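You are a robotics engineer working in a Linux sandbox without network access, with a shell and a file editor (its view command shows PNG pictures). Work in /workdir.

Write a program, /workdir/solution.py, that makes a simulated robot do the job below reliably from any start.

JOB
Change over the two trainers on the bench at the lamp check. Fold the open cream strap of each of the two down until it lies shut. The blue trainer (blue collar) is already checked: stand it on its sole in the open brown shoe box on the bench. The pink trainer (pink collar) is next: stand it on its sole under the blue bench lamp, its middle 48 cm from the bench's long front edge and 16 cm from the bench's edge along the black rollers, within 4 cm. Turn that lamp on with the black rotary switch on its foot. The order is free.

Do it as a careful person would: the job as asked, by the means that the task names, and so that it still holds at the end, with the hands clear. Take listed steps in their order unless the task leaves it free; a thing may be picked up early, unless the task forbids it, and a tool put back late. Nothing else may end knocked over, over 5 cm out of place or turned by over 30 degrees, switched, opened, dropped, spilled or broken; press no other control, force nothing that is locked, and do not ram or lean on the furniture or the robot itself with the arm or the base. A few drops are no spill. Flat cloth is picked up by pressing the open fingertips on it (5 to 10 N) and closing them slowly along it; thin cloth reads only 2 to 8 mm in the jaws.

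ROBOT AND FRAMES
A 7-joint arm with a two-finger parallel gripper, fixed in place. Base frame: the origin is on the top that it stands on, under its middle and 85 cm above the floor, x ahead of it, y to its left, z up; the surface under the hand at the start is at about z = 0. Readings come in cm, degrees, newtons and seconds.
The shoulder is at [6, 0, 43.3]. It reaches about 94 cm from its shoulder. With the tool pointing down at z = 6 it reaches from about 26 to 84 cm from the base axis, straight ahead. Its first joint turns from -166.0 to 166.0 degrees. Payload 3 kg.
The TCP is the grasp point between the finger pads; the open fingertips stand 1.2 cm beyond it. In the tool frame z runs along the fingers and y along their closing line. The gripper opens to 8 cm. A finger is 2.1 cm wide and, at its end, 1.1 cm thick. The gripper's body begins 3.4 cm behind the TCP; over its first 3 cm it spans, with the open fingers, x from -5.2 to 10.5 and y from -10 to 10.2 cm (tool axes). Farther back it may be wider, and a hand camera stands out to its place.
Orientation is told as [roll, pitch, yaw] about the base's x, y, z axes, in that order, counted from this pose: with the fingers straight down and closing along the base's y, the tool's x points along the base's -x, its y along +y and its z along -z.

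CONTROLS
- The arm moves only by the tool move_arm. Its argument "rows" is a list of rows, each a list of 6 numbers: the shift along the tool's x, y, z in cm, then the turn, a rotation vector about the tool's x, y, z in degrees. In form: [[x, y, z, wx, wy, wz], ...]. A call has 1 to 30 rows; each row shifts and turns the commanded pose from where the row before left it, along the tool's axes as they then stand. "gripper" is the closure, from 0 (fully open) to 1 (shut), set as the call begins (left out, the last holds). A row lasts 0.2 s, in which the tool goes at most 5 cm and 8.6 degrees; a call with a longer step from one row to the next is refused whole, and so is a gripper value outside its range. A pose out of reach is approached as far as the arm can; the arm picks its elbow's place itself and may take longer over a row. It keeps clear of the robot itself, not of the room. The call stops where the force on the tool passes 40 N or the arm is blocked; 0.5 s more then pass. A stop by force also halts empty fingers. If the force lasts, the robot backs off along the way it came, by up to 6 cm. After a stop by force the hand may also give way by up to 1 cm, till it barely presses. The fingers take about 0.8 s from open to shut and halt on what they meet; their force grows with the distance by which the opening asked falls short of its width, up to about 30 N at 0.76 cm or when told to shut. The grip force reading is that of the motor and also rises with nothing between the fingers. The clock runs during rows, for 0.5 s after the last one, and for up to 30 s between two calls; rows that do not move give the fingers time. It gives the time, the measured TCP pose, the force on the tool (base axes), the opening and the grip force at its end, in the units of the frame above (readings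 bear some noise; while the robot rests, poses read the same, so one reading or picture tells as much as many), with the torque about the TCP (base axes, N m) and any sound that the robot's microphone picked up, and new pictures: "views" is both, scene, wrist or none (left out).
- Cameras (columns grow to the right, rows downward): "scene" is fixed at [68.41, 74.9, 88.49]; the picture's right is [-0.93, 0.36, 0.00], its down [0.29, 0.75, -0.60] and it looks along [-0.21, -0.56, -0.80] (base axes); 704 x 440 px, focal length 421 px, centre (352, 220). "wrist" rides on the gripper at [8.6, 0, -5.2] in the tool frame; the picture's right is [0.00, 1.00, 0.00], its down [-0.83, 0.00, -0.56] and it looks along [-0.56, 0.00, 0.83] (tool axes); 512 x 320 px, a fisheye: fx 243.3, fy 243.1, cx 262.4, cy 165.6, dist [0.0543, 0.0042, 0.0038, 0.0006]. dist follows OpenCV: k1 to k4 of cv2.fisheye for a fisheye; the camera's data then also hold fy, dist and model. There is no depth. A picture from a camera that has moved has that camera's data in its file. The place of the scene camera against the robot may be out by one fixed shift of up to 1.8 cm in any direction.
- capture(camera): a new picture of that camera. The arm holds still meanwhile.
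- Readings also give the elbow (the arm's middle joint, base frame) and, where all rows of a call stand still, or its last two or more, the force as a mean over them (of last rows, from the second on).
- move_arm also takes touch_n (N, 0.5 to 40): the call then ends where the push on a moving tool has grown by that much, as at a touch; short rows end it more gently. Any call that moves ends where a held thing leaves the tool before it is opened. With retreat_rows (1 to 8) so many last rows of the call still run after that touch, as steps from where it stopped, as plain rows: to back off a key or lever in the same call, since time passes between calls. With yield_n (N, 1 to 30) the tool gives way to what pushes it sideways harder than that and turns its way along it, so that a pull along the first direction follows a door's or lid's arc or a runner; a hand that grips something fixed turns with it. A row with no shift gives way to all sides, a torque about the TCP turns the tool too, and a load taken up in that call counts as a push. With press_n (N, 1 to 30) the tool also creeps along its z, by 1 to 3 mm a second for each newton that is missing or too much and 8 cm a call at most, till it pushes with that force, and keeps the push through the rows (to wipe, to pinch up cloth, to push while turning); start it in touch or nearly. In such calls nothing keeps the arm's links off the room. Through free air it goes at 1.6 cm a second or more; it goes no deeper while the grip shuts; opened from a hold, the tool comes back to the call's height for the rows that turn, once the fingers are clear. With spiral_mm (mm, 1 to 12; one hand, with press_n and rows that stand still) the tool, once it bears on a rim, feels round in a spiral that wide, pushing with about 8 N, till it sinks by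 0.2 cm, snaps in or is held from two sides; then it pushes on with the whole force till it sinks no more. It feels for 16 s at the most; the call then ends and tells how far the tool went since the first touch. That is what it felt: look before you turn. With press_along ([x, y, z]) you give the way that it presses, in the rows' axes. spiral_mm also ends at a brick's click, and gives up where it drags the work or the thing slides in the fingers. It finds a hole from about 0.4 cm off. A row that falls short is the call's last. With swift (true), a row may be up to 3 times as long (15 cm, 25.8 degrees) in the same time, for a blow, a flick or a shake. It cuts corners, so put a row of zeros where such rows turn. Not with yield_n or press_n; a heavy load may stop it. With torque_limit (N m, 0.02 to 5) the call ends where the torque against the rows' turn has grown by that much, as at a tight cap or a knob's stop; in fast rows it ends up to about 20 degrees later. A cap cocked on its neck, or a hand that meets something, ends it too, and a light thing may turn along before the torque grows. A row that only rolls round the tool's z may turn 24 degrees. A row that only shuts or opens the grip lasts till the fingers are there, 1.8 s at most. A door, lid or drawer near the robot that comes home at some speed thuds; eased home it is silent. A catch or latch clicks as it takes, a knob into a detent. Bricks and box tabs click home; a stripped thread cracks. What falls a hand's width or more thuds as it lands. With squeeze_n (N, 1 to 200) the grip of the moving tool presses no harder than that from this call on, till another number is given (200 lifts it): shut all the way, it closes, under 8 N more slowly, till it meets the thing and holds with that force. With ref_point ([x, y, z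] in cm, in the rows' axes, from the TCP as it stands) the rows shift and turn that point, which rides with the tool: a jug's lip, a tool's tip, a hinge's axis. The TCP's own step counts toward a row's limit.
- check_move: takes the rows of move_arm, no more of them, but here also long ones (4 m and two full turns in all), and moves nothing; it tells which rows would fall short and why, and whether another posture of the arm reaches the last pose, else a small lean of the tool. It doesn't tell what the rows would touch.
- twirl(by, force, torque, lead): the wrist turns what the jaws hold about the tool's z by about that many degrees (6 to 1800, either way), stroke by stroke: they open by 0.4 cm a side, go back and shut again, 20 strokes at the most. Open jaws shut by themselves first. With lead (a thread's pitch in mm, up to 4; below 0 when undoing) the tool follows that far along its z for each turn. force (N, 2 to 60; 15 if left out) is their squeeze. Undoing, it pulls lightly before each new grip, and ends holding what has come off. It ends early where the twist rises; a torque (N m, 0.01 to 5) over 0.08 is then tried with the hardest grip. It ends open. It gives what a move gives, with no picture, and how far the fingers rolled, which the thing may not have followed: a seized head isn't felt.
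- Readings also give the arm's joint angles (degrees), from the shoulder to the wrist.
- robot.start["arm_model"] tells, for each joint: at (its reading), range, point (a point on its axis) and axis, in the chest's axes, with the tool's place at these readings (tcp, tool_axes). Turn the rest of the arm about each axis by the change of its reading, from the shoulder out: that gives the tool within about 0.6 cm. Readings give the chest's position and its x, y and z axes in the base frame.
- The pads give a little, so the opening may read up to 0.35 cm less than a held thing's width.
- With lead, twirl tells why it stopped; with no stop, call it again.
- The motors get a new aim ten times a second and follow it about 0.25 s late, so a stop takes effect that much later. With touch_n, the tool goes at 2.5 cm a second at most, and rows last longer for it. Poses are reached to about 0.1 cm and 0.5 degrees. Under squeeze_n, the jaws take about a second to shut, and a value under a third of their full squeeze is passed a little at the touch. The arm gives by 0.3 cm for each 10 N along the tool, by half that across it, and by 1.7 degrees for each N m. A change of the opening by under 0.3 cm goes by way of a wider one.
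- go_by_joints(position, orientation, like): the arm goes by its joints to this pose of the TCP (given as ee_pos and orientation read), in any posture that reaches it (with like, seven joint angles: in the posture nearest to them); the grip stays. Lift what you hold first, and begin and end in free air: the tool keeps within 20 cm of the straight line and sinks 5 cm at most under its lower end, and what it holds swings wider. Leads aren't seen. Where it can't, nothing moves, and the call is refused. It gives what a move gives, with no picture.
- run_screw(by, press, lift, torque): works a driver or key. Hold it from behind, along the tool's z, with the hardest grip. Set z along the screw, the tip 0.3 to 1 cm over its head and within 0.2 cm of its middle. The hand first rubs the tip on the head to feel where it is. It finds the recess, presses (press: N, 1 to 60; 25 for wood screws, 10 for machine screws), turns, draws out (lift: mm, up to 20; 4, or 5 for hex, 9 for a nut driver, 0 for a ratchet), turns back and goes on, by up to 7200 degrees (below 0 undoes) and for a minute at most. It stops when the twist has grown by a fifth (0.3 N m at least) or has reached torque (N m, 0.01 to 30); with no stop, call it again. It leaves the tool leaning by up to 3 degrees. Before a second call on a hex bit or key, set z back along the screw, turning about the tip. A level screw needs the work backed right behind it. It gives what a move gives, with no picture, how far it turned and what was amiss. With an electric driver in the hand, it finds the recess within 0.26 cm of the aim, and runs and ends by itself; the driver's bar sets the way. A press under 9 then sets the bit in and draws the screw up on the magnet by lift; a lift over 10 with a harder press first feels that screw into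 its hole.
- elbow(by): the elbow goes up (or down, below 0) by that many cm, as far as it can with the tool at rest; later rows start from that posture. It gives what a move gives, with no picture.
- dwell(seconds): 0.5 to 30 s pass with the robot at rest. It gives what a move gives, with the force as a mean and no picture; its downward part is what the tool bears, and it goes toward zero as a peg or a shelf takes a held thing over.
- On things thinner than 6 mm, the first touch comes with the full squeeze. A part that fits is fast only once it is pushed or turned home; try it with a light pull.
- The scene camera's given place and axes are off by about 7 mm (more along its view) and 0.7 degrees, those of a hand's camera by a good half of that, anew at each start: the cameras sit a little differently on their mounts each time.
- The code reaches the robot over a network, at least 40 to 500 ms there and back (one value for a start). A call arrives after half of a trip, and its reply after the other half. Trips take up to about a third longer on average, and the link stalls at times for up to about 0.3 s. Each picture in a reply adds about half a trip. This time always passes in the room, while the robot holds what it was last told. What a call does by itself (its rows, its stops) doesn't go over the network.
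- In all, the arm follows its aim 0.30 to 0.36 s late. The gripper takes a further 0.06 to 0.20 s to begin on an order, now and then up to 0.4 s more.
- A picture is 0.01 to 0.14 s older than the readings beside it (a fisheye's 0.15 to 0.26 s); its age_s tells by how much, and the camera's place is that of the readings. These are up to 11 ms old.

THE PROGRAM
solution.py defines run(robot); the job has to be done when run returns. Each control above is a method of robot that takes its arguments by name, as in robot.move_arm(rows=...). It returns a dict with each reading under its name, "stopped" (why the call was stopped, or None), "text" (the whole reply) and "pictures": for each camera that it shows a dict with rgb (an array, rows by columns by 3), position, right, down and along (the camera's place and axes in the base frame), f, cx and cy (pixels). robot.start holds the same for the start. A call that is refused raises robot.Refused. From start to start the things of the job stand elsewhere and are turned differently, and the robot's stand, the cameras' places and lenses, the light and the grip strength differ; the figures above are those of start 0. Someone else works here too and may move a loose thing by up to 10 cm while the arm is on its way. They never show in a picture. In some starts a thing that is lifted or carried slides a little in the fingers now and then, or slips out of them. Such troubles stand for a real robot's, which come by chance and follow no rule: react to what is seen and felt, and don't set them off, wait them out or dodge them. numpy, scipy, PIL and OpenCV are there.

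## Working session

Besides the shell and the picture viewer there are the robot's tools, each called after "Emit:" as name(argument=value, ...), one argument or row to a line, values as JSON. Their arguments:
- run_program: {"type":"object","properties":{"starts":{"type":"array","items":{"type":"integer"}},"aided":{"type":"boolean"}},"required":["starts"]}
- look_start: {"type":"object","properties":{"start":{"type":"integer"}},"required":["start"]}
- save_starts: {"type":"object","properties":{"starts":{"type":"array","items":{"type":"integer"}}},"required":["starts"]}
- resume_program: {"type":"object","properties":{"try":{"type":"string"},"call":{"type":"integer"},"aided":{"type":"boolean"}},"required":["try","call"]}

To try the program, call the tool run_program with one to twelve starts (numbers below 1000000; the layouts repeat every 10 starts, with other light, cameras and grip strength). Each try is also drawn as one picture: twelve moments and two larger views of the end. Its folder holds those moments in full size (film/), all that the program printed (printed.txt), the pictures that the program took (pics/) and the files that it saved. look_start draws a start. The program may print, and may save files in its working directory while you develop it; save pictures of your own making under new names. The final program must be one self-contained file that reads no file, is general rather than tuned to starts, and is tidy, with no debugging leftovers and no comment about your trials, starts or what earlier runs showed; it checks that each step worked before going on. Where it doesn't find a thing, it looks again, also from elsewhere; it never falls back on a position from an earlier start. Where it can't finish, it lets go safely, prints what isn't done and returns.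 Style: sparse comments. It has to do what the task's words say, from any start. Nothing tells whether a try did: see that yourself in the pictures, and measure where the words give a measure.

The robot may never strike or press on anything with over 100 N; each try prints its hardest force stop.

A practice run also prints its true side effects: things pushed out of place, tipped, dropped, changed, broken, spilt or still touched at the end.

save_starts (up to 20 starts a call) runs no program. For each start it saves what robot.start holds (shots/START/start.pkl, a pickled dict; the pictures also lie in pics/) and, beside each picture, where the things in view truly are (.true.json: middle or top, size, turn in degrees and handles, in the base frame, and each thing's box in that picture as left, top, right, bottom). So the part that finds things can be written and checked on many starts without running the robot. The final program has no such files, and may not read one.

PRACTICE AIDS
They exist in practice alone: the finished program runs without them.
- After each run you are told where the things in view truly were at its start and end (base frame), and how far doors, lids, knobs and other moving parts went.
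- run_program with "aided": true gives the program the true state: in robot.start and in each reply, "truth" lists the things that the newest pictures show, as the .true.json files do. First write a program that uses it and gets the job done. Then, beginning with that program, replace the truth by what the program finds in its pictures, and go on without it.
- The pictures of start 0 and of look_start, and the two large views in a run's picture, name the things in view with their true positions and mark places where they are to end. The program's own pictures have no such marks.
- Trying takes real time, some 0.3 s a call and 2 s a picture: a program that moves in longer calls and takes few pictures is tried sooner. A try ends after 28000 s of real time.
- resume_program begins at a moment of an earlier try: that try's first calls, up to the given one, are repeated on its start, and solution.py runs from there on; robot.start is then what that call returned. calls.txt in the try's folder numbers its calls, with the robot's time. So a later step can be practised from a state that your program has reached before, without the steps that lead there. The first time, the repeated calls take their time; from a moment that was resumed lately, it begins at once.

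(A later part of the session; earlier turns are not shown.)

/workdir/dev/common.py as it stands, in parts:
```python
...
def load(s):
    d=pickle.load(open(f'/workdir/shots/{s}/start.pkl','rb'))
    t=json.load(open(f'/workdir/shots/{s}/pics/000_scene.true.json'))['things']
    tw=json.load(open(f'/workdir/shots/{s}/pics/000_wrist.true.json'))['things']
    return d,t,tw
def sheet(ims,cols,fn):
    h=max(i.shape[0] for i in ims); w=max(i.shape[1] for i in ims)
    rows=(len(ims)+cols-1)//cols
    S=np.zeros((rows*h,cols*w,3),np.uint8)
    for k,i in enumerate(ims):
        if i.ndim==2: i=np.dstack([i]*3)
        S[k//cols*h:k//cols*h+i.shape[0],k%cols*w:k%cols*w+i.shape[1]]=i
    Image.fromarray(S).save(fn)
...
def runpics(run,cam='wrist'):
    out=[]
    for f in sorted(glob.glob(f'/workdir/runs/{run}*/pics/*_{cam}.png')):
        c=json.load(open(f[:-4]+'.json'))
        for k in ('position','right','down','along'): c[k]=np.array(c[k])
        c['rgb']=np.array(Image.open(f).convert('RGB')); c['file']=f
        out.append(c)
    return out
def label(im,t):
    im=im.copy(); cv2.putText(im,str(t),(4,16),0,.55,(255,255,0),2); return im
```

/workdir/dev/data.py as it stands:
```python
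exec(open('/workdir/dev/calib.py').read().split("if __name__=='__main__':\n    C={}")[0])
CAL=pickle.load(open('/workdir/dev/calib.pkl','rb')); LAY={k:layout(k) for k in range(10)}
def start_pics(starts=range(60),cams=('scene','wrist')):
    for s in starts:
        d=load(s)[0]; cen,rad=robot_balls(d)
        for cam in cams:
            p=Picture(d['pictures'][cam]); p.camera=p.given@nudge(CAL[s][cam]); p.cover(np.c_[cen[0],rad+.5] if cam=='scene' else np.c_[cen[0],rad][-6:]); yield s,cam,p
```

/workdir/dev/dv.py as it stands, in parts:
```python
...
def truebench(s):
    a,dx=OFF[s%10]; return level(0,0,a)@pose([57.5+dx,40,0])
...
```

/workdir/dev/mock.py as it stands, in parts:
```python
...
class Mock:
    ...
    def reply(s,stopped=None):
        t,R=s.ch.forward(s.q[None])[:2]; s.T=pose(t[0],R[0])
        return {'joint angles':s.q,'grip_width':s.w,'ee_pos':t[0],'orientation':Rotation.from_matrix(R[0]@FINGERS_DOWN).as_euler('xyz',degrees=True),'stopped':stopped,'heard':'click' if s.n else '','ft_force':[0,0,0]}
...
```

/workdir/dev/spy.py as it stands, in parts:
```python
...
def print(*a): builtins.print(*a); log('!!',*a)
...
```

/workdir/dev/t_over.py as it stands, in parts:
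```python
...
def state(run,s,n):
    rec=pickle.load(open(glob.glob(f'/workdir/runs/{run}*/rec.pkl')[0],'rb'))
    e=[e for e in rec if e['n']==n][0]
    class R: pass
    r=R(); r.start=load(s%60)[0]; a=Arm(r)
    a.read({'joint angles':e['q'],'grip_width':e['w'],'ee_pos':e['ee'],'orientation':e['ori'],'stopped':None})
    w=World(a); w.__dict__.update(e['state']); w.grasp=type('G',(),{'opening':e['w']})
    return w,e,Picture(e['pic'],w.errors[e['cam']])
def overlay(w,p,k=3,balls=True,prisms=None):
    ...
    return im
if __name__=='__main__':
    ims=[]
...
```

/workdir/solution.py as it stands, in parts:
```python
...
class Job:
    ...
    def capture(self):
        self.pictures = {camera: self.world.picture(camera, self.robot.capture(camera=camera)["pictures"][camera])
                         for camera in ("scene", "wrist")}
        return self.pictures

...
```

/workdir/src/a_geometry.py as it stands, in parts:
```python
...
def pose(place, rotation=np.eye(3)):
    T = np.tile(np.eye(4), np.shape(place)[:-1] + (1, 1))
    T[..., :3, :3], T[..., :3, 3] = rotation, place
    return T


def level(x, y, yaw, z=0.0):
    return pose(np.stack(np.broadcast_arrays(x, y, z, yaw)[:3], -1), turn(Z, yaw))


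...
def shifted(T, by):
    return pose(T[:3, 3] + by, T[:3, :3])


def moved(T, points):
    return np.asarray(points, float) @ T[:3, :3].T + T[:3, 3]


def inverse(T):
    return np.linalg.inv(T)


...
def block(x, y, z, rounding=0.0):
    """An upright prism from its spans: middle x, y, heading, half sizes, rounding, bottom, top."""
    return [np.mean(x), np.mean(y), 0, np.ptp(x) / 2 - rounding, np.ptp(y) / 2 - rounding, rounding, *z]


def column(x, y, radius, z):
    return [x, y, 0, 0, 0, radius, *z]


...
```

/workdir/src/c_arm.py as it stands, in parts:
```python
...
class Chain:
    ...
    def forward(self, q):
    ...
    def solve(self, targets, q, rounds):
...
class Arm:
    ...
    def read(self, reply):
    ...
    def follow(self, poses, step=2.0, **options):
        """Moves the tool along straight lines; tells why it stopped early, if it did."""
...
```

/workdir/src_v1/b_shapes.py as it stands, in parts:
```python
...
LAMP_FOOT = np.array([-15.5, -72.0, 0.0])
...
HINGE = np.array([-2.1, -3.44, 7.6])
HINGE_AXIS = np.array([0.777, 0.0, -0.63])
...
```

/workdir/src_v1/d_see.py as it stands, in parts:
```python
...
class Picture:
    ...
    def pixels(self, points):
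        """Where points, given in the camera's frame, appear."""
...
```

View /workdir/viz/a.png

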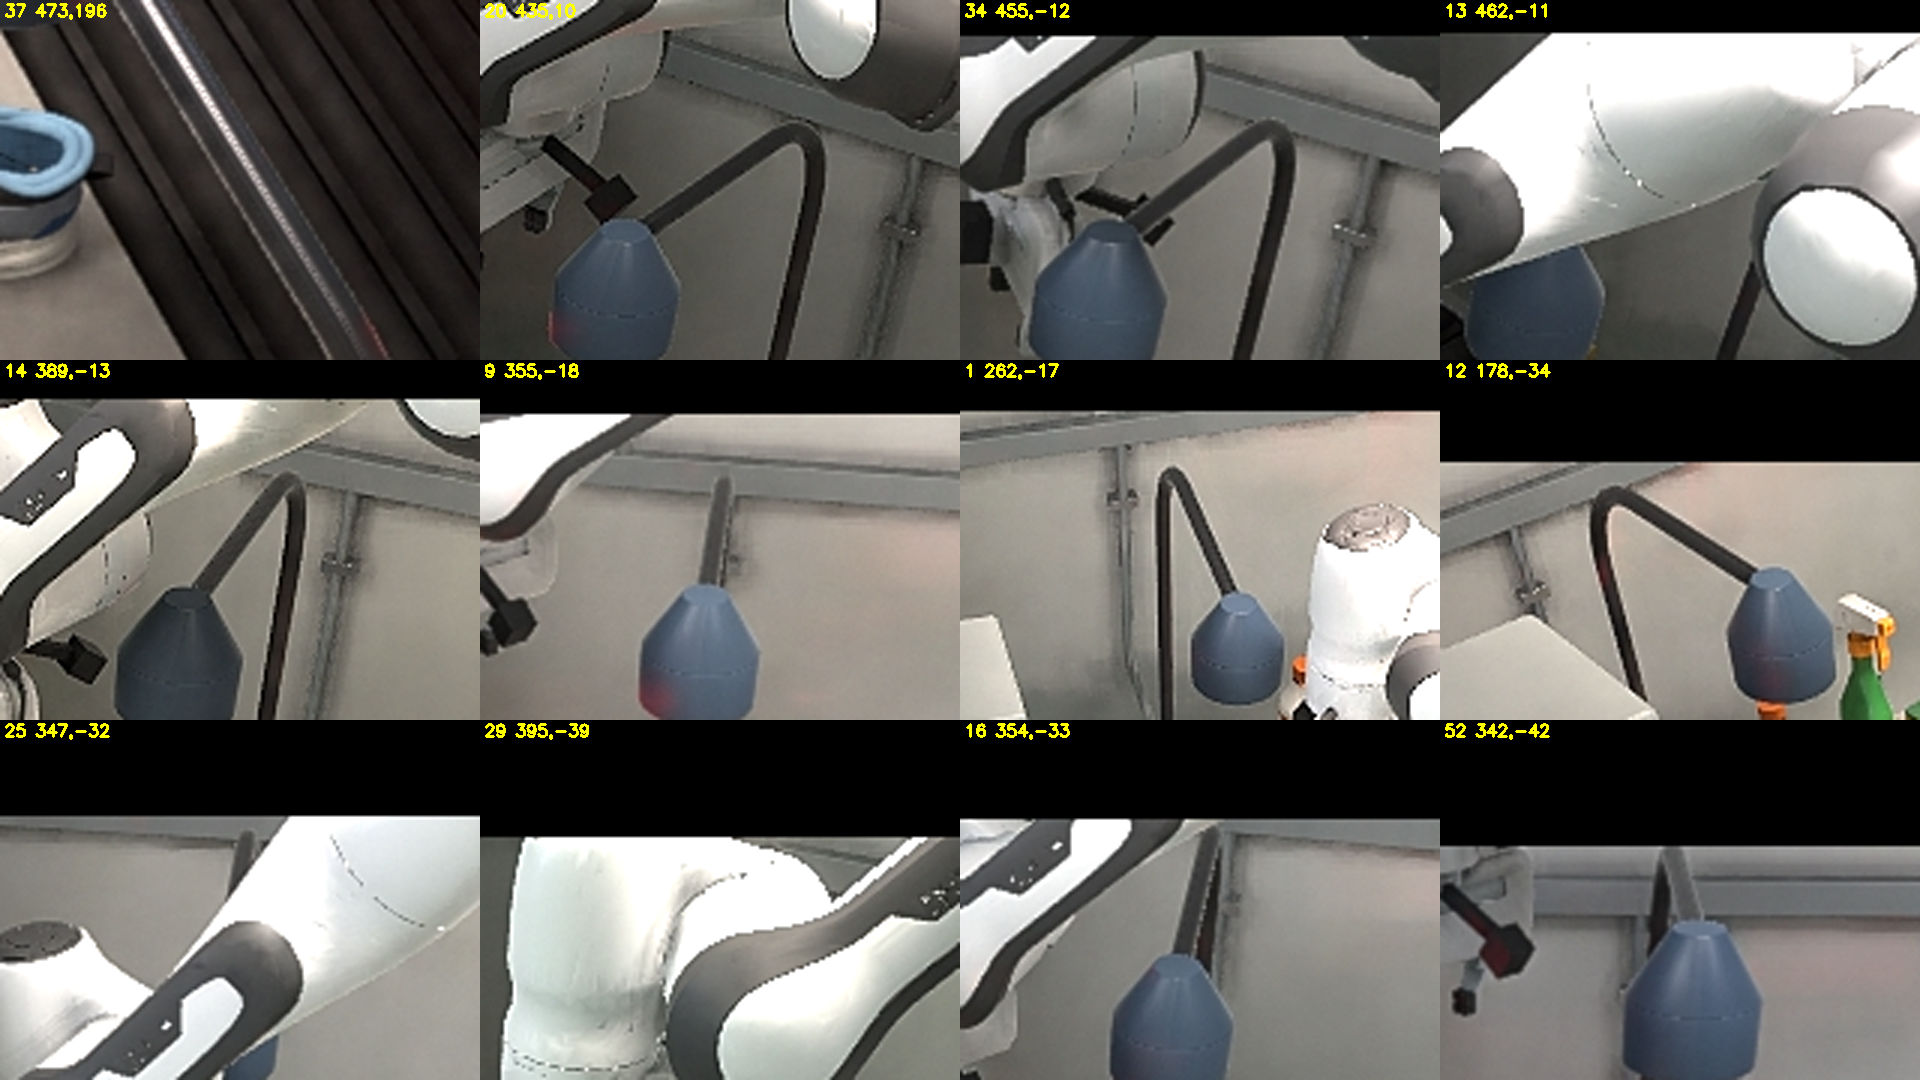

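```bash
cd /workdir; cat > /tmp/t.py <<'E'
exec(open('/workdir/dev/t_over.py').read().split("if __name__")[0])
O={20:(435,10,480,0),34:(455,-12,960,0),14:(389,-13,0,360),9:(355,-18,480,360),1:(262,-17,960,360),12:(178,-34,1440,360),52:(342,-42,1440,720),16:(354,-33,960,720)}
P={s:p for s,cam,p in start_pics(list(O)+[37],cams=('scene',))}
def rr(s,u,v):
    x,y,a,b=O[s]; T=inverse(truebench(s))@P[s].camera; c=dict(P[s].data,right=T[:3,0],down=T[:3,1],along=T[:3,2])
    return T[:3,3],ray(c,[(u-a+.5)/3-.5+x,(v-b+.5)/3-.5+y])
print('top',tri([rr(*a) for a in((20,628,226),(34,1112,230),(14,186,596),(9,706,593),(1,1238,603),(12,1772,577),(52,1700,928),(16,1178,960))]))
print('bend',tri([rr(*a) for a in((20,795,133),(34,1270,130),(14,288,482),(1,1170,474),(12,1610,497))]))
def plane(a,x=-15.5):
    o,d=rr(*a); return o+d*(x-o[0])/d[0]
for a in((20,655,225),(20,720,180),(20,780,138),(20,815,165),(20,800,250),(12,1748,576),(12,1680,535),(12,1620,498),(12,1601,525),(12,1620,620),(34,1140,215),(34,1255,138)): print(a,plane(a))
ims=[]
LAMP2=[block((-4.7, 4.7), (-10, 0), (0, 8.7)),column(0,22,4.2,(40,44)),column(0,22,1.6,(48.4,48.5))]
for s in(20,12,1,14):
    p=P[s]; k=6; im=cv2.resize(np.clip(p.data['rgb']*1.3,0,255).astype(np.uint8),None,fx=k,fy=k,interpolation=cv2.INTER_CUBIC); T=inverse(p.camera)@truebench(s)@pose(LAMP_FOOT)
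    px=lambda Q:((p.pixels(moved(T,Q))+.5)*k).astype(np.int32)
    for cx,cy,yaw,hx,hy,ro,lo,hi in LAMP2[1:]:
        t=np.radians(np.arange(0,360,15)+7); xy=np.c_[ro*np.cos(t)+cx,ro*np.sin(t)+cy]
        for z in(lo,hi): cv2.polylines(im,[px(np.c_[xy,np.full(len(t),z)])],True,(255,0,0),1,cv2.LINE_AA)
    cv2.polylines(im,[px([[0,-5,9],[0,-5,47],[0,22,47]])],False,(255,255,0),1)
    c=px([0,10,42]); ims.append(cv2.copyMakeBorder(im,600,600,600,600,0)[c[1]+300:c[1]+900,c[0]+250:c[0]+950])
sheet(ims,2,'/workdir/viz/a.png')
E
python /tmp/t.py
```

```text
top (array([-15.4 , -50.43,  47.8 ]), [0.26, 0.23, 0.12, 0.32, 0.14, 0.1, 0.2, 0.31])
bend (array([-15.29, -74.41,  45.55]), [0.1, 0.1, 0.19, 0.15, 0.15])
(20, 655, 225) [-15.5  -54.45  46.29]
(20, 720, 180) [-15.5  -62.91  46.31]
(20, 780, 138) [-15.5  -71.3   46.36]
(20, 815, 165) [-15.5  -78.47  41.47]
(20, 800, 250) [-15.5  -79.1   33.87]
(12, 1748, 576) [-15.5  -53.91  46.59]
(12, 1680, 535) [-15.5  -63.54  46.29]
(12, 1620, 498) [-15.5  -72.85  46.09]
(12, 1601, 525) [-15.5  -78.02  42.  ]
(12, 1620, 620) [-15.5  -79.35  32.37]
(34, 1140, 215) [-15.5  -53.96  47.19]
(34, 1255, 138) [-15.5  -71.11  46.13]
```

View /workdir/viz/a.png

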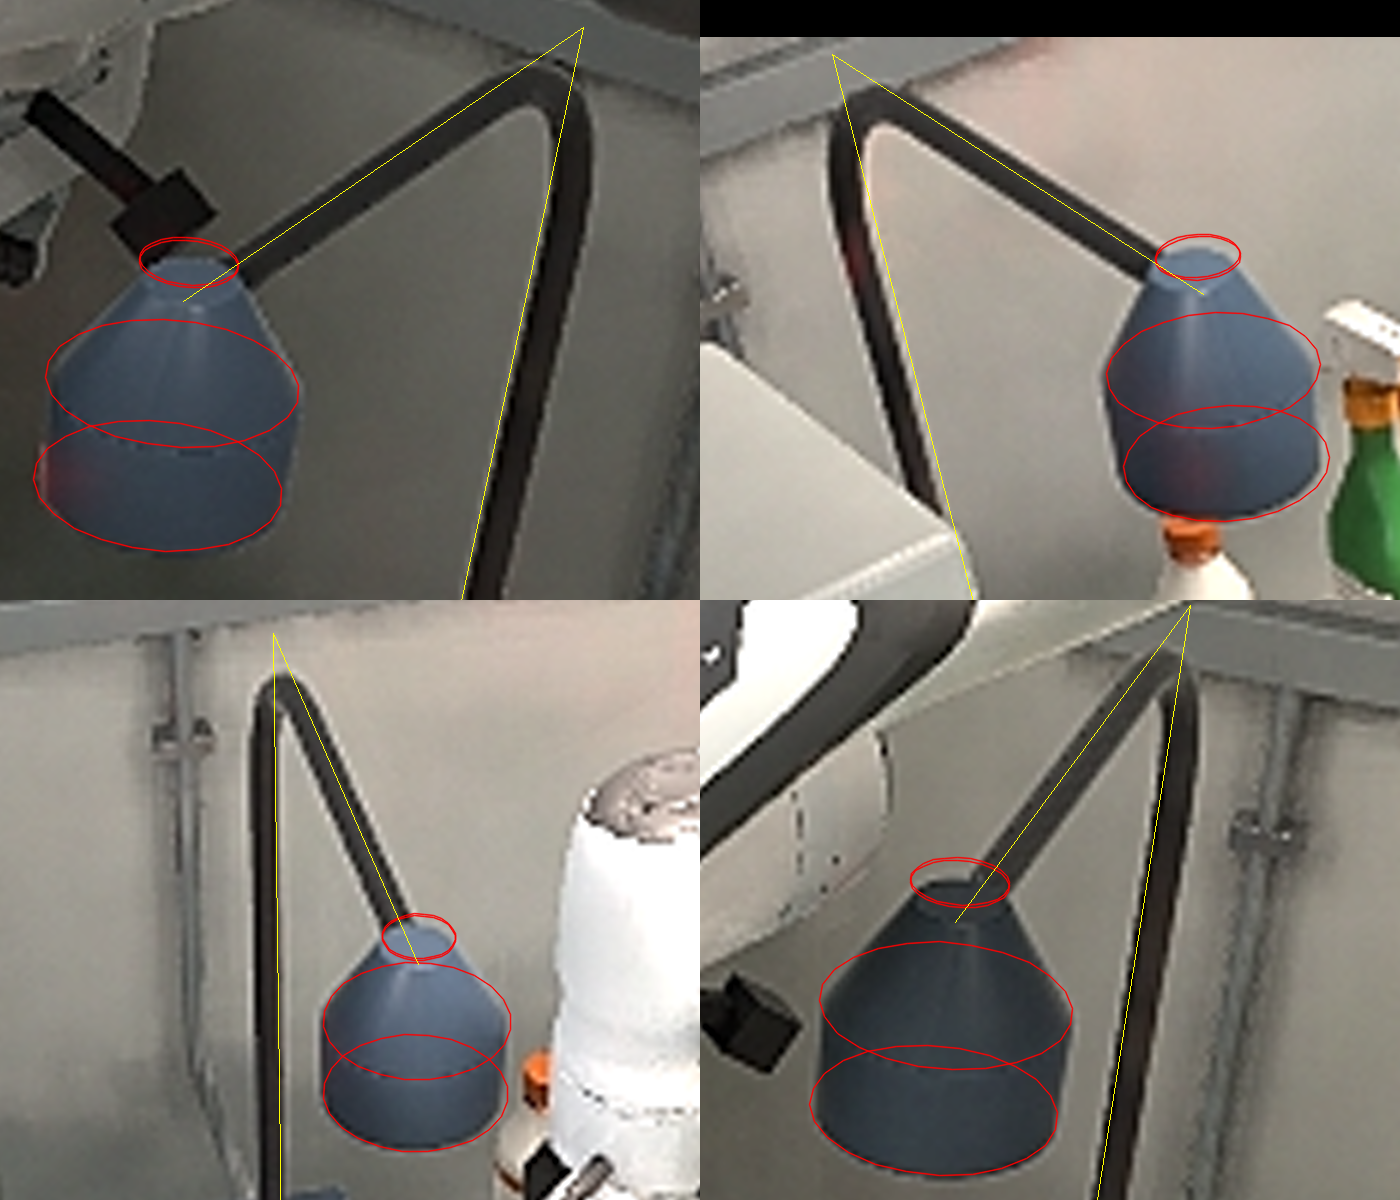

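```bash
cd /workdir; cat > dev/main4.py <<'E'
import pickle
def run(robot):
    a=Arm(robot); B=level(0,0,45)@pose([57.5,40,0]); np.set_printoptions(precision=1,suppress=True,linewidth=200)
    def say(t,s): print(t,moved(inverse(B),a.pose[:3,3]),a.q,a.reply['elbow'],a.reply['ft_force'],(s or '')[:70])
    say('start',None); T=a.pose; q=a.q[None]; out=[]
    for d in ([0,-2,-1.25],[0,-4,-2.5],[0,-4,-3.5],[0,-4,-4.3],[0,-4,-5]):
        G=shifted(T,B[:3,:3]@d); s=a.follow([G],0.4,touch_n=3); say(d,s); q=a.chain.solve(G[None],q,5)[0]; print('     mine',q[0]); out.append(a.q)
        if s: break
    robot.capture(camera='scene')
E
cat src/a_geometry.py src/b_shapes.py src/c_arm.py dev/main4.py > solution.py
```

```text
(no output)
```

Emit:
resume_program(
  try="019_start21",
  call=76,
)

```text
start 21: the program ran to its end; ended at 145 s after 5 calls; force stops 1, the hardest at 40 N; side effects: none; picture: runs/020_start21/film.png
truly, at the start (base frame, cm): hook-and-loop strap middle [33.0, 34.5, 9.6], turned to 110.1 degrees (shut 0.0, open 120.0); left trainer middle [33.4, 27.6, 6.6], turned -172.0 degrees; box top [33.7, 69.4, 0.5], turned 22.0 degrees; hook-and-loop strap middle [18.5, 53.5, 9.6], turned to 110.1 degrees (shut 0.0, open 120.0); left trainer middle [15.5, 47.2, 6.6], turned 159.0 degrees; bench UV spot top [36.8, 22.6, 0.0], turned -135.0 degrees; bench lamp switch middle [51.6, 7.8, 4.3], turned to 0.0 degrees (shut 0.0, open 60.0); lid middle [56.9, 17.3, 14.4], turned -135.0 degrees; water bottle middle [56.9, 17.3, 7.4], turned -135.0 degrees; scrap tin middle [66.5, 7.8, 3.0], turned -135.0 degrees; cement crumb middle [66.7, 9.7, 0.9], turned -135.0 degrees; cement crumb middle [64.6, 7.6, 0.9], turned -121.0 degrees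; cement crumb middle [68.4, 7.9, 0.9], turned -107.0 degrees; cement crumb middle [66.4, 5.9, 0.9], turned -93.0 degrees; conveyor roller middle [54.1, 30.2, -1.7], turned to 0.0 degrees (shut 0.0, open 360.0); outfeed curtain strip middle [82.0, 42.0, 11.2], turned to -0.0 degrees (shut 0.0, open 80.0)
truly, at the end (base frame, cm): hook-and-loop strap middle [34.4, 27.4, 9.4], turned to -0.0 degrees (shut 0.0, open 120.0); left trainer middle [33.6, 27.4, 6.6], turned -173.0 degrees; box top [33.7, 69.4, 0.5], turned 22.0 degrees; hook-and-loop strap middle [16.0, 46.9, 9.8], turned to 9.6 degrees (shut 0.0, open 120.0); left trainer middle [15.6, 46.7, 6.6], turned 158.0 degrees; bench lamp switch middle [51.6, 7.8, 4.3], turned to 0.0 degrees (shut 0.0, open 60.0); water bottle middle [56.9, 17.3, 7.4], turned -135.0 degrees; lid middle [56.9, 17.3, 14.4], turned -135.0 degrees; cement cup middle [38.2, -2.8, 2.5], turned -135.0 degrees; scrap tin middle [66.5, 7.8, 3.0], turned -135.0 degrees; conveyor roller middle [54.1, 30.2, -1.7], turned to 0.0 degrees (shut 0.0, open 360.0); cement bottle middle [46.7, -11.3, 7.4], turned -135.0 degrees; lid middle [46.7, -11.3, 14.4], turned -135.0 degrees; conveyor roller middle [57.7, 33.8, -1.7], turned to 0.0 degrees (shut 0.0, open 360.0); glue syringe middle [24.2, -4.2, 1.1], turned -131.0 degrees; crepe rubber block middle [30.1, -10.3, 1.1], turned -123.0 degrees
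truly, parts that move: hook-and-loop strap turns from 0 (shut) to 120 (open) degrees: 110.1 at the start, 110.1 to 110.1 on the way, 110.1 at the end; hook-and-loop strap turns from 0 (shut) to 120 (open) degrees: 110.1 at the start, 110.1 to 116.5 on the way, 116.5 at the end; bench lamp switch turns from 0 (shut) to 60 (open) degrees: 0 at the start, 0 to 0 on the way, 0 at the end; conveyor roller turns from 0 (shut) to 360 (open) degrees: 0 at the start, 0 to 0 on the way, 0 at the end; outfeed curtain strip turns from 0 (shut) to 80 (open) degrees: -0 at the start, -0 to -0 on the way, -0 at the end; outfeed curtain strip turns from 0 (shut) to 80 (open) degrees: -0 at the start, -0 to -0 on the way, -0 at the end; outfeed curtain strip turns from 0 (shut) to 80 (open) degrees: -0 at the start, -0 to -0 on the way, -0 at the end; ledge lamp switch turns from 0 (shut) to 60 (open) degrees: 60 at the start, 60 to 60 on the way, 60 at the end
start [-14.6 -61.7   9. ] [   7.3   29.2   13.3  141.1 -111.4   30.1   55.8] [28.08, 4.77, 67.09] [0.7, -0.3, 0.0] 
[0, -2, -1.25] [-14.6 -63.8   7.8] [   7.4   31.8   10.5  138.5 -114.4   28.8   56.6] [29.32, 4.56, 65.94] [-0.3, 0.1, 1.1] 
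     mine [   6.    31.9   11.9  138.7 -114.5   29.5   56.3]
[0, -4, -2.5] [-14.7 -65.8   6.5] [   5.9   34.5    9.4  135.9 -117.5   28.2   57.2] [30.18, 4.07, 64.44] [-0.2, -0.2, 0.5] 
     mine [   4.6   34.6   10.7  136.  -117.4   28.9   56.7]
[0, -4, -3.5] [-14.6 -65.8   5.7] [   5.9   36.2    9.6  134.9 -118.6   28.9   58.3] [31.0, 3.81, 64.06] [0.4, -0.5, 0.1] 
     mine [   4.6   36.4   10.7  135.  -118.6   29.5   57.9]
[0, -4, -4.3] [-15.7 -65.8   6.2] [   5.3   34.5    9.5  136.9 -120.4   28.8   59.7] [30.39, 3.63, 64.81] [0.0, -0.4, 0.3] stopped in row 2: the arm was blocked (forearm on something outside); 
     mine [   4.7   37.9   10.8  134.2 -119.5   30.    58.7]
```

```bash
cd /workdir; cat > /tmp/t.py <<'E'
exec(open('/workdir/dev/t_over.py').read().split("if __name__")[0])
w,e,p=state('019_start21',21,75); ch=w.arm.chain; B=truebench(21)
for q in([5.9,36.2,9.6,134.9,-118.6,28.9,58.3],[5.9,37.5,9.7,134.2,-119.4,29.3,59]):
    tcp,tool,pts,ax=ch.forward(np.array([q],float)); W=pts[0,5]; F=ax[0,4]; S=ax[0,5]; N=np.cross(S,F)
    print('tcp',moved(inverse(B),tcp[0]),'wrist',moved(inverse(B),W),'elbow',moved(inverse(B),pts[0,3]))
    for P in([-15.5,-50.4,44],[-15.5,-55,46.2],[-15.5,-60,46.2],[-15.5,-64,46.2],[-15.5,-68,46.2],[-15.5,-78,46.2],[-15.5,-78,30]):
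        d=moved(B,P)-W; print('  ',P,'back %.1f out %.1f n %.1f'%(-d@F,d@S,d@N))
c=runpics('020','scene')[-1]; w.arm.q=np.array([5.3,34.5,9.5,136.9,-120.4,28.8,59.7]); p=Picture(c,w.errors['scene'])
im=overlay(w,p); Image.fromarray(im[:800,1100:]).save('/workdir/viz/a.png')
E
python /tmp/t.py
```

```text
tcp [-14.59 -65.79   5.58] wrist [-18.69 -63.47  27.58] elbow [-32.8  -59.1   63.97]
   [-15.5, -50.4, 44] back 15.5 out -5.5 n -13.4
   [-15.5, -55, 46.2] back 17.7 out -6.2 n -8.8
   [-15.5, -60, 46.2] back 17.7 out -6.4 n -3.8
   [-15.5, -64, 46.2] back 17.7 out -6.7 n 0.2
   [-15.5, -68, 46.2] back 17.7 out -6.9 n 4.2
   [-15.5, -78, 46.2] back 17.7 out -7.4 n 14.2
   [-15.5, -78, 30] back 1.8 out -4.4 n 14.3
tcp [-14.59 -65.71   4.85] wrist [-18.56 -63.43  26.87] elbow [-32.44 -59.38  63.39]
   [-15.5, -50.4, 44] back 16.2 out -5.5 n -13.4
   [-15.5, -55, 46.2] back 18.4 out -6.1 n -8.8
   [-15.5, -60, 46.2] back 18.4 out -6.4 n -3.8
   [-15.5, -64, 46.2] back 18.5 out -6.5 n 0.1
   [-15.5, -68, 46.2] back 18.5 out -6.7 n 4.1
   [-15.5, -78, 46.2] back 18.6 out -7.1 n 14.1
   [-15.5, -78, 30] back 2.6 out -4.2 n 14.4
```

View /workdir/viz/a.png

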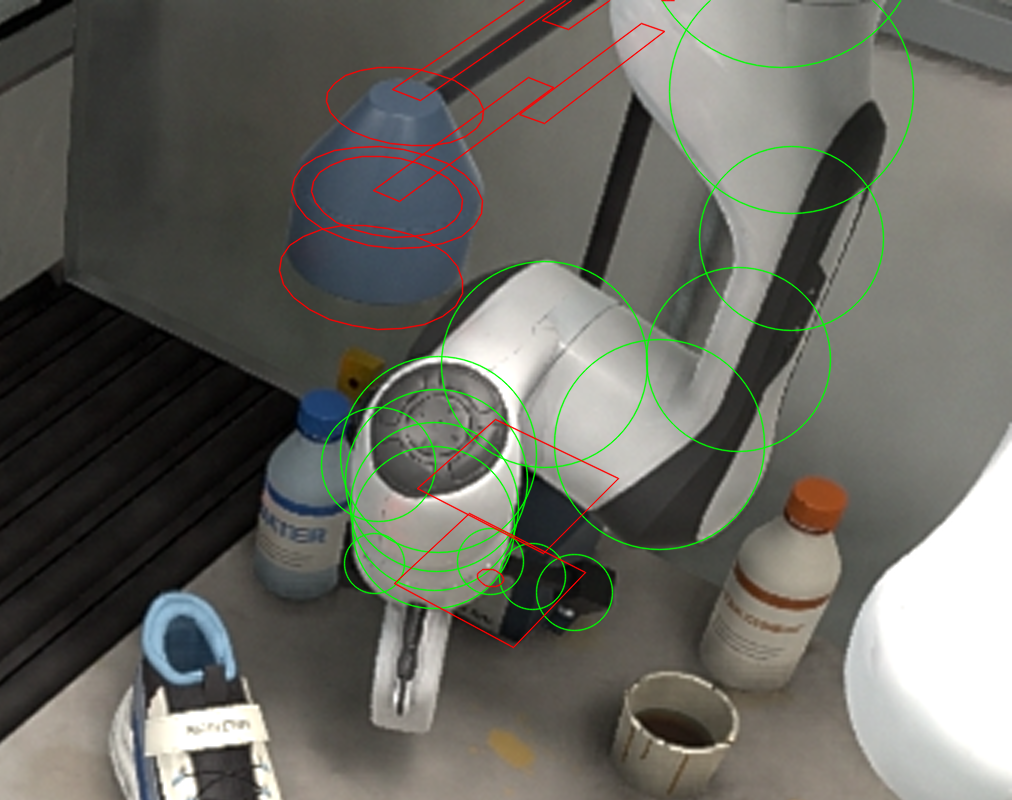

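```bash
cd /workdir; dev/lg 019_start23 150 | sed 's/| pink.*//' | grep -v 'go_b n0 .*  $' | sed -n '4,62p'; echo; dev/lg 019_start24 190 | sed 's/| box.*//' | grep -B14 -A3 'slipped';  dev/lg 019_start24 190 | grep 'grasp'
```

```text
FOLD blue
REACH_FOR blue aside
  look | blue wrist [-14.3 -46.5  -0. ] -17 t0 s0.65 E0.2/-1/t0 
  grasp (array([-1.9,  0. , 13.1]), array([-0. , -0.5, -0.9]), 1.9) cpu10
PICK blue
   13 34.6 move n1 [-16.2 -46.2  16. ] F[-0.1, 0.4, -0.1] w5.5  
   14 36.6 move n6 [-16.1 -45.9  13.1] F[-0.7, 0.3, -0.8] w5.5  
   15 38.0 move n1 [-16.  -45.9  13.3] F[0.2, -0.1, 11.0] w0.96  
   16 40.2 move n1 [-15.9 -45.9  13.4] F[0.0, 0.0, -0.4] w5.55  
   17 41.4 move n2 [-16.4 -46.   15.6] F[-0.9, -0.4, -0.4] w5.55  
!! the fingers did not close well on the blue trainer
  look | blue wrist [-14.5 -46.4  -0. ] -18 t0 s0.61 E0.2/-1/t0 
FOLD blue
REACH_FOR blue aside
  look | blue wrist [-14.5 -46.4  -0. ] -18 t0 s0.61 E0.2/-1/t0 
  grasp (array([-1.9,  0. , 13.1]), array([-0. , -0.5, -0.9]), 1.9) cpu11
PICK blue
   23 58.8 move n1 [-16.3 -45.8  16. ] F[-0.1, 0.2, -0.3] w5.55  
   24 60.8 move n6 [-16.3 -45.8  13.1] F[0.0, 0.3, -0.4] w5.55  
   25 62.2 move n1 [-16.2 -45.7  13.4] F[-2.1, 3.0, 9.6] w0.93  
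   26 64.7 move n1 [-16.2 -45.7  13.4] F[0.1, 0.3, -0.9] w5.46  
   27 65.8 move n2 [-16.2 -45.9  15.6] F[0.2, -0.4, -0.6] w5.46  
!! the fingers did not close well on the blue trainer
  look | blue wrist [-14.8 -46.2  -0. ] -18 t0 s0.62 E0.2/-1/t0 
FOLD blue
REACH_FOR blue aside
  look | blue wrist [-14.7 -46.2  -0. ] -18 t0 s0.64 E0.1/-1/t0 
  grasp (array([-1.9,  0. , 13.1]), array([-0. , -0.7, -0.7]), 1.9) cpu9
PICK blue
   36 86.5 move n1 [-16.6 -45.6  18.1] F[-0.3, -0.3, -0.3] w5.46  
   37 89.5 move n11 [-16.6 -45.6  13.1] F[0.3, 0.1, 0.6] w5.46  
   38 91.1 move n1 [-16.5 -45.7  13.1] F[1.2, 0.5, -0.6] w1.47  
   39 92.7 move n4 [-16.5 -45.6  14.6] F[-0.4, 0.9, -1.3] w1.47  
  look | blue HELD [-14.6 -46.5   1.4] -18 t2 E0.2/-1/t1 
SET_DOWN aside
  look | blue HELD [ -9.9 -29.7   4. ] -61 t2 E0.2/-1/t3 
   46 99.7 move n1 [-10.8 -28.5  17.1] F[-0.4, 0.4, -2.2] w1.46  
   47 102.4 move n11 [-10.8 -28.5  13.3] F[-0.7, 0.0, -1.9] w1.46  s 10: touch 
   48 103.8 move n1 [-10.8 -28.5  13.3] F[-0.1, 1.1, 0.1] w5.43  
   49 105.2 move n3 [-10.5 -28.5  17.2] F[-0.1, 0.4, -0.7] w5.43  
FIND blue
  look | blue wrist [-10.1 -30.1  -0. ] -59 t0 s0.74 E0.1/-1/t0 
FOLD blue
  look | blue wrist [-10. -30.  -0.] -59 t0 s0.69 E0.1/-0/t0 
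   57 116.3 move n5 [-19.4 -35.8  17.1] F[-0.2, -0.5, -0.5] w0.0  
   58 120.0 move n13 [-19.3 -35.7  11.1] F[-1.4, 0.7, 0.8] w0.0  s 13: touch 
   59 122.8 move n10 [ -8.7 -30.8  22. ] F[0.3, 2.0, 0.3] w0.0  
!! the fingers met something beside the strap
  look | blue wrist [-16.3 -31.6  -0. ] -61 t0 s0.73 E0.2/1/t0 
FOLD pink
  look | blue scene [-16.3 -31.6  -0. ] -61 t0 s0.34 E0.2/1/t0 
   65 132.6 move n3 [-17.2  -0.8  16.5] F[-0.5, -0.8, 0.0] w0.0  
   66 135.8 move n12 [-17.1  -0.9  10.7] F[0.4, 0.4, -0.2] w0.0  
   67 142.7 move n30 [-19.1 -12.4  12.5] F[0.4, 0.1, -0.5] w0.0  
   68 144.2 move n4 [-18.2 -13.9  11.7] F[0.3, 0.7, -0.9] w0.0 click 
   69 146.4 move n5 [-15.7  -7.5  21.9] F[-0.6, -1.1, -0.1] w0.0  
  look | blue scene [-16.3 -31.6  -0. ] -61 t0 s0.33 E0.2/1/t0 
SWITCH_ON
   72 149.3 move n1 [-15.7  -7.5  21.8] F[-0.1, -0.5, 0.2] w7.99  

   142 275.2 go_b n0 [-12.2  -8.4  25.8] F[0.0, -0.6, 0.5] w8.02  
   143 276.9 go_b n0 [-13.5  -9.6  19.7] F[0.4, -0.7, -0.3] w8.02  
   144 278.7 go_b n0 [-15.  -19.   15.5] F[-0.2, 0.0, 0.0] w8.02  
  look | blue scene [ 16.8 -14.4   0. ] -18 t0 s0.33 E0.5/-0/t0 | pink wrist [-14.  -16.8   0. ] 61 t0 s0.67 E0.2/-1/t0 
  grasp (array([-6. ,  0. ,  9.1]), array([ 0.2, -0. , -1. ]), 5.6) cpu9
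PICK pink
   147 280.2 move n1 [-15.  -18.9  15.6] F[-0.7, 0.1, -0.3] w8.02  
   148 284.3 move n17 [-16.9 -21.9   9.1] F[0.5, 0.0, -0.5] w8.02  
   149 286.4 move n1 [-16.9 -21.9   9.1] F[-0.2, -0.4, 0.1] w5.73  
   150 288.4 move n4 [-16.8 -22.   10.7] F[0.5, -0.3, 1.4] w5.25  
  look | blue scene [ 16.8 -14.4   0. ] -18 t0 s0.33 E0.5/-0/t0 | pink HELD [-14.6 -17.8   0. ] 61 t0 E0.2/-0/t0 
SET_DOWN lamp
   153 291.6 go_b n0 [ -9.7 -25.4  16.5] F[0.2, -0.4, -1.9] w5.22  
   154 294.1 go_b n0 [ -5.8 -31.5  22.1] F[0.3, 0.0, 0.5] w0.01  the held thing left the tool; the commanded pose is now the measured one
!! the pink trainer slipped out of the fingers
  look | blue wrist [ 17.4 -14.2   0. ] -22 t0 s0.31 E1.0/-4/t0 | pink - [ -7.4 -27.6   0. ] 153 t0 E11.9/-2/t96 
REACH_FOR pink lamp
   157 305.9 go_b n0 [ -6.1 -27.6  18.9] F[0.8, 0.4, -0.4] w0.01  
  grasp (array([-1.9,  0. , 13.1]), array([ 0.7, -0. , -0.7]), 1.2) cpu8
  grasp (array([-6. ,  0. ,  9.1]), array([ 0.2, -0. , -1. ]), 5.6) cpu13
  grasp (array([-6. ,  0. ,  9.1]), array([ 0.2, -0. , -1. ]), 5.6) cpu8
  grasp (array([-6. ,  0. ,  9.1]), array([ 0.2, -0. , -1. ]), 5.6) cpu9
```

```bash
cd /workdir; cat > /tmp/t.py <<'E'
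exec(open('/workdir/dev/t_over.py').read().split("if __name__")[0])
rec=pickle.load(open('/workdir/runs/019_start24/rec.pkl','rb'))
es=[e for e in rec if e['n']>154 and e['n']<200]
print([(e['n'],e['cam'][0]) for e in es]); print([t for t in es[1]['truth'] if 'trainer' in t['name'] or 'strap' in t['name']])
ims=[label(cv2.resize(np.clip(e['pic']['rgb']*1.2,0,255).astype(np.uint8),(768,480),interpolation=cv2.INTER_CUBIC),e['n']) for e in es if e['cam']=='wrist' or e['n']==155][:6]
sheet(ims,2,'/workdir/viz/a.png')
E
python /tmp/t.py
```

```text
[(155, 's'), (156, 'w'), (159, 's'), (160, 'w'), (162, 's'), (163, 'w'), (165, 's'), (166, 'w'), (168, 's'), (169, 'w'), (171, 's'), (172, 'w'), (175, 's'), (176, 'w'), (180, 's'), (181, 'w'), (182, 's'), (183, 'w'), (186, 's'), (187, 'w'), (189, 's'), (190, 'w'), (192, 's'), (193, 'w'), (195, 's'), (196, 'w'), (199, 's')]
[{'name': 'hook-and-loop strap', 'centre': [66.8, -30.2, 9.8], 'handles': [[69.4, -28.0, 8.8]], 'moves': 'turns', 'axis': [0.36, -0.69, -0.63], 'pivot': [63.0, -30.6, 8.0], 'now': -0.0, 'shut_open': [0.0, 120.0]}, {'name': 'left trainer', 'centre': [67.0, -30.9, 7.0], 'size': [23.6, 9.8, 13.3], 'yaw': -63.0, 'tilt': 0, 'foot_top_z': [0.4, 13.7]}, {'name': 'hook-and-loop strap', 'centre': [28.3, -30.2, 3.5], 'handles': [[29.8, -30.3, 0.3]], 'moves': 'turns', 'axis': [0.32, 0.94, 0.12], 'pivot': [30.2, -31.3, 7.2], 'now': 0.0, 'shut_open': [0.0, 120.0]}, {'name': 'left trainer', 'centre': [30.7, -28.6, 4.0], 'size': [23.6, 9.8, 13.3], 'yaw': 110.0, 'tilt': 96, 'foot_top_z': [-2.3, 10.3]}]
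```

View /workdir/viz/a.png

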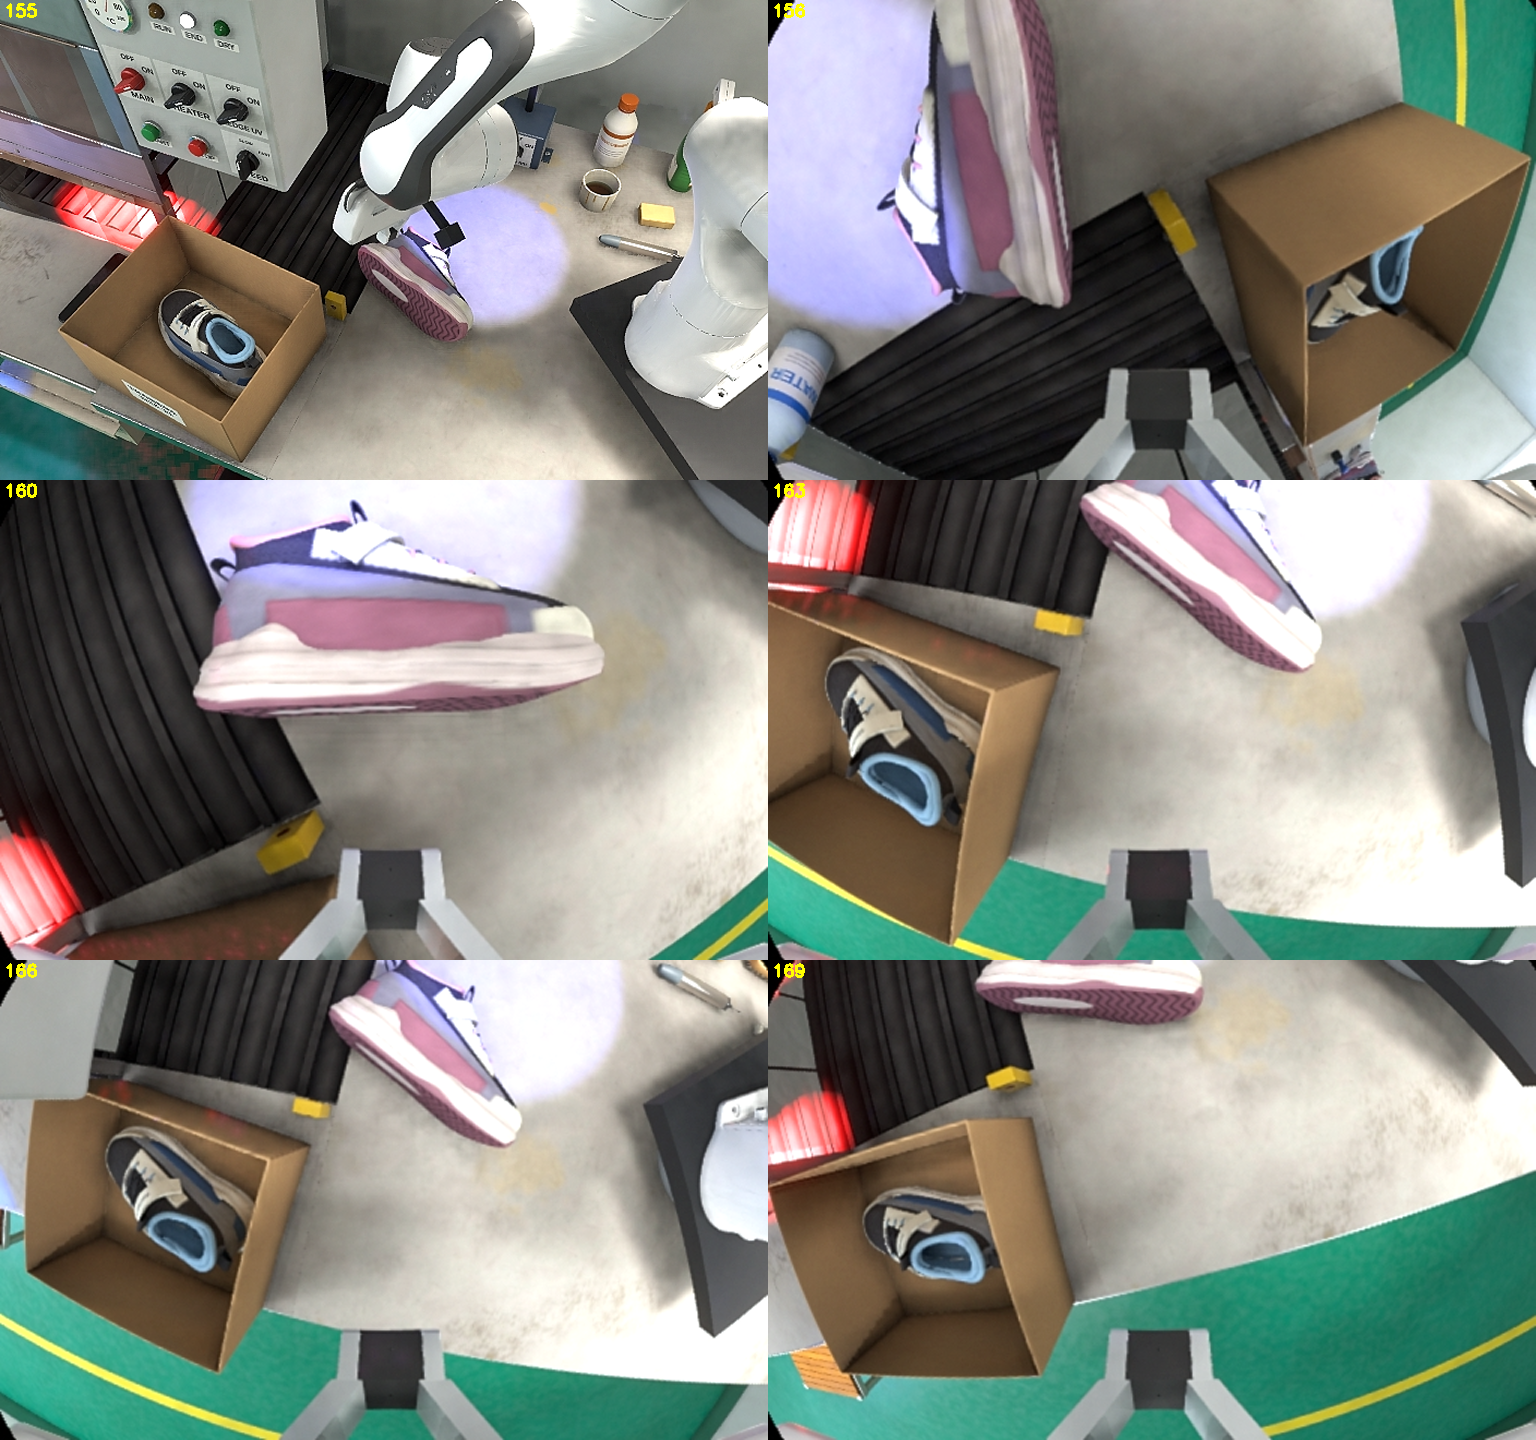

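```bash
cd /workdir; cat > dev/t_side.py <<'E'
exec(open('/workdir/dev/t_over.py').read().split("if __name__")[0])
def truepose(truth,near=None):
    """full poses of the trainers from their straps"""
    out=[]
    for t in truth:
        if t['name']!='left trainer': continue
        S=[s for s in truth if 'strap' in s['name'] and np.linalg.norm(np.subtract(s['pivot'],t['centre']))<5]
        if not S: continue
        s=S[0]; c=np.array(t['centre'])
        R=Rotation.align_vectors([np.array(s['axis'])*10,np.subtract(s['pivot'],c)],[HINGE_AXIS*10,HINGE-[0,0,6.62]])[0].as_matrix()
        out.append(pose(c-R@[0,0,6.62],R))
    return out
def rect(p,T,y,k=45):
    x,z=np.meshgrid(np.arange(-14,13.5,1/k),np.arange(15,-1.5,-1/k)); P=np.stack([x,np.full_like(x,y),z],-1)
    m=p.pixels(moved(inverse(p.camera)@T,P)).astype(np.float32); im=cv2.remap(np.clip(p.data['rgb']*1.15,0,255).astype(np.uint8),m[...,0],m[...,1],cv2.INTER_CUBIC)
    for i in range(-14,14,2): cv2.line(im,((i+14)*k,0),((i+14)*k,2000),(0,200,0),1); cv2.putText(im,str(i),((i+14)*k+2,14),0,.5,(255,0,0),1)
    for j in range(0,15,2): cv2.line(im,(0,(15-j)*k),(2000,(15-j)*k),(0,200,0),1); cv2.putText(im,str(j),(2,(15-j)*k-2),0,.5,(255,0,0),1)
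    return im
if __name__=='__main__':
    w,e,p=state('019_start24',24,160); T=min(truepose(e['truth']),key=lambda T:T[2,2]); print(T,moved(inverse(T),p.camera[:3,3]))
    sheet([rect(p,T,0),rect(p,T,-3.8)],1,'/workdir/viz/a.png')
E
python dev/t_side.py
```

```text
[[ -0.35   0.09  -0.93  36.89]
 [  0.94   0.1   -0.34 -26.37]
 [  0.06  -0.99  -0.11   4.75]
 [  0.     0.     0.     1.  ]] [  1.4  -19.92  -2.06]
```

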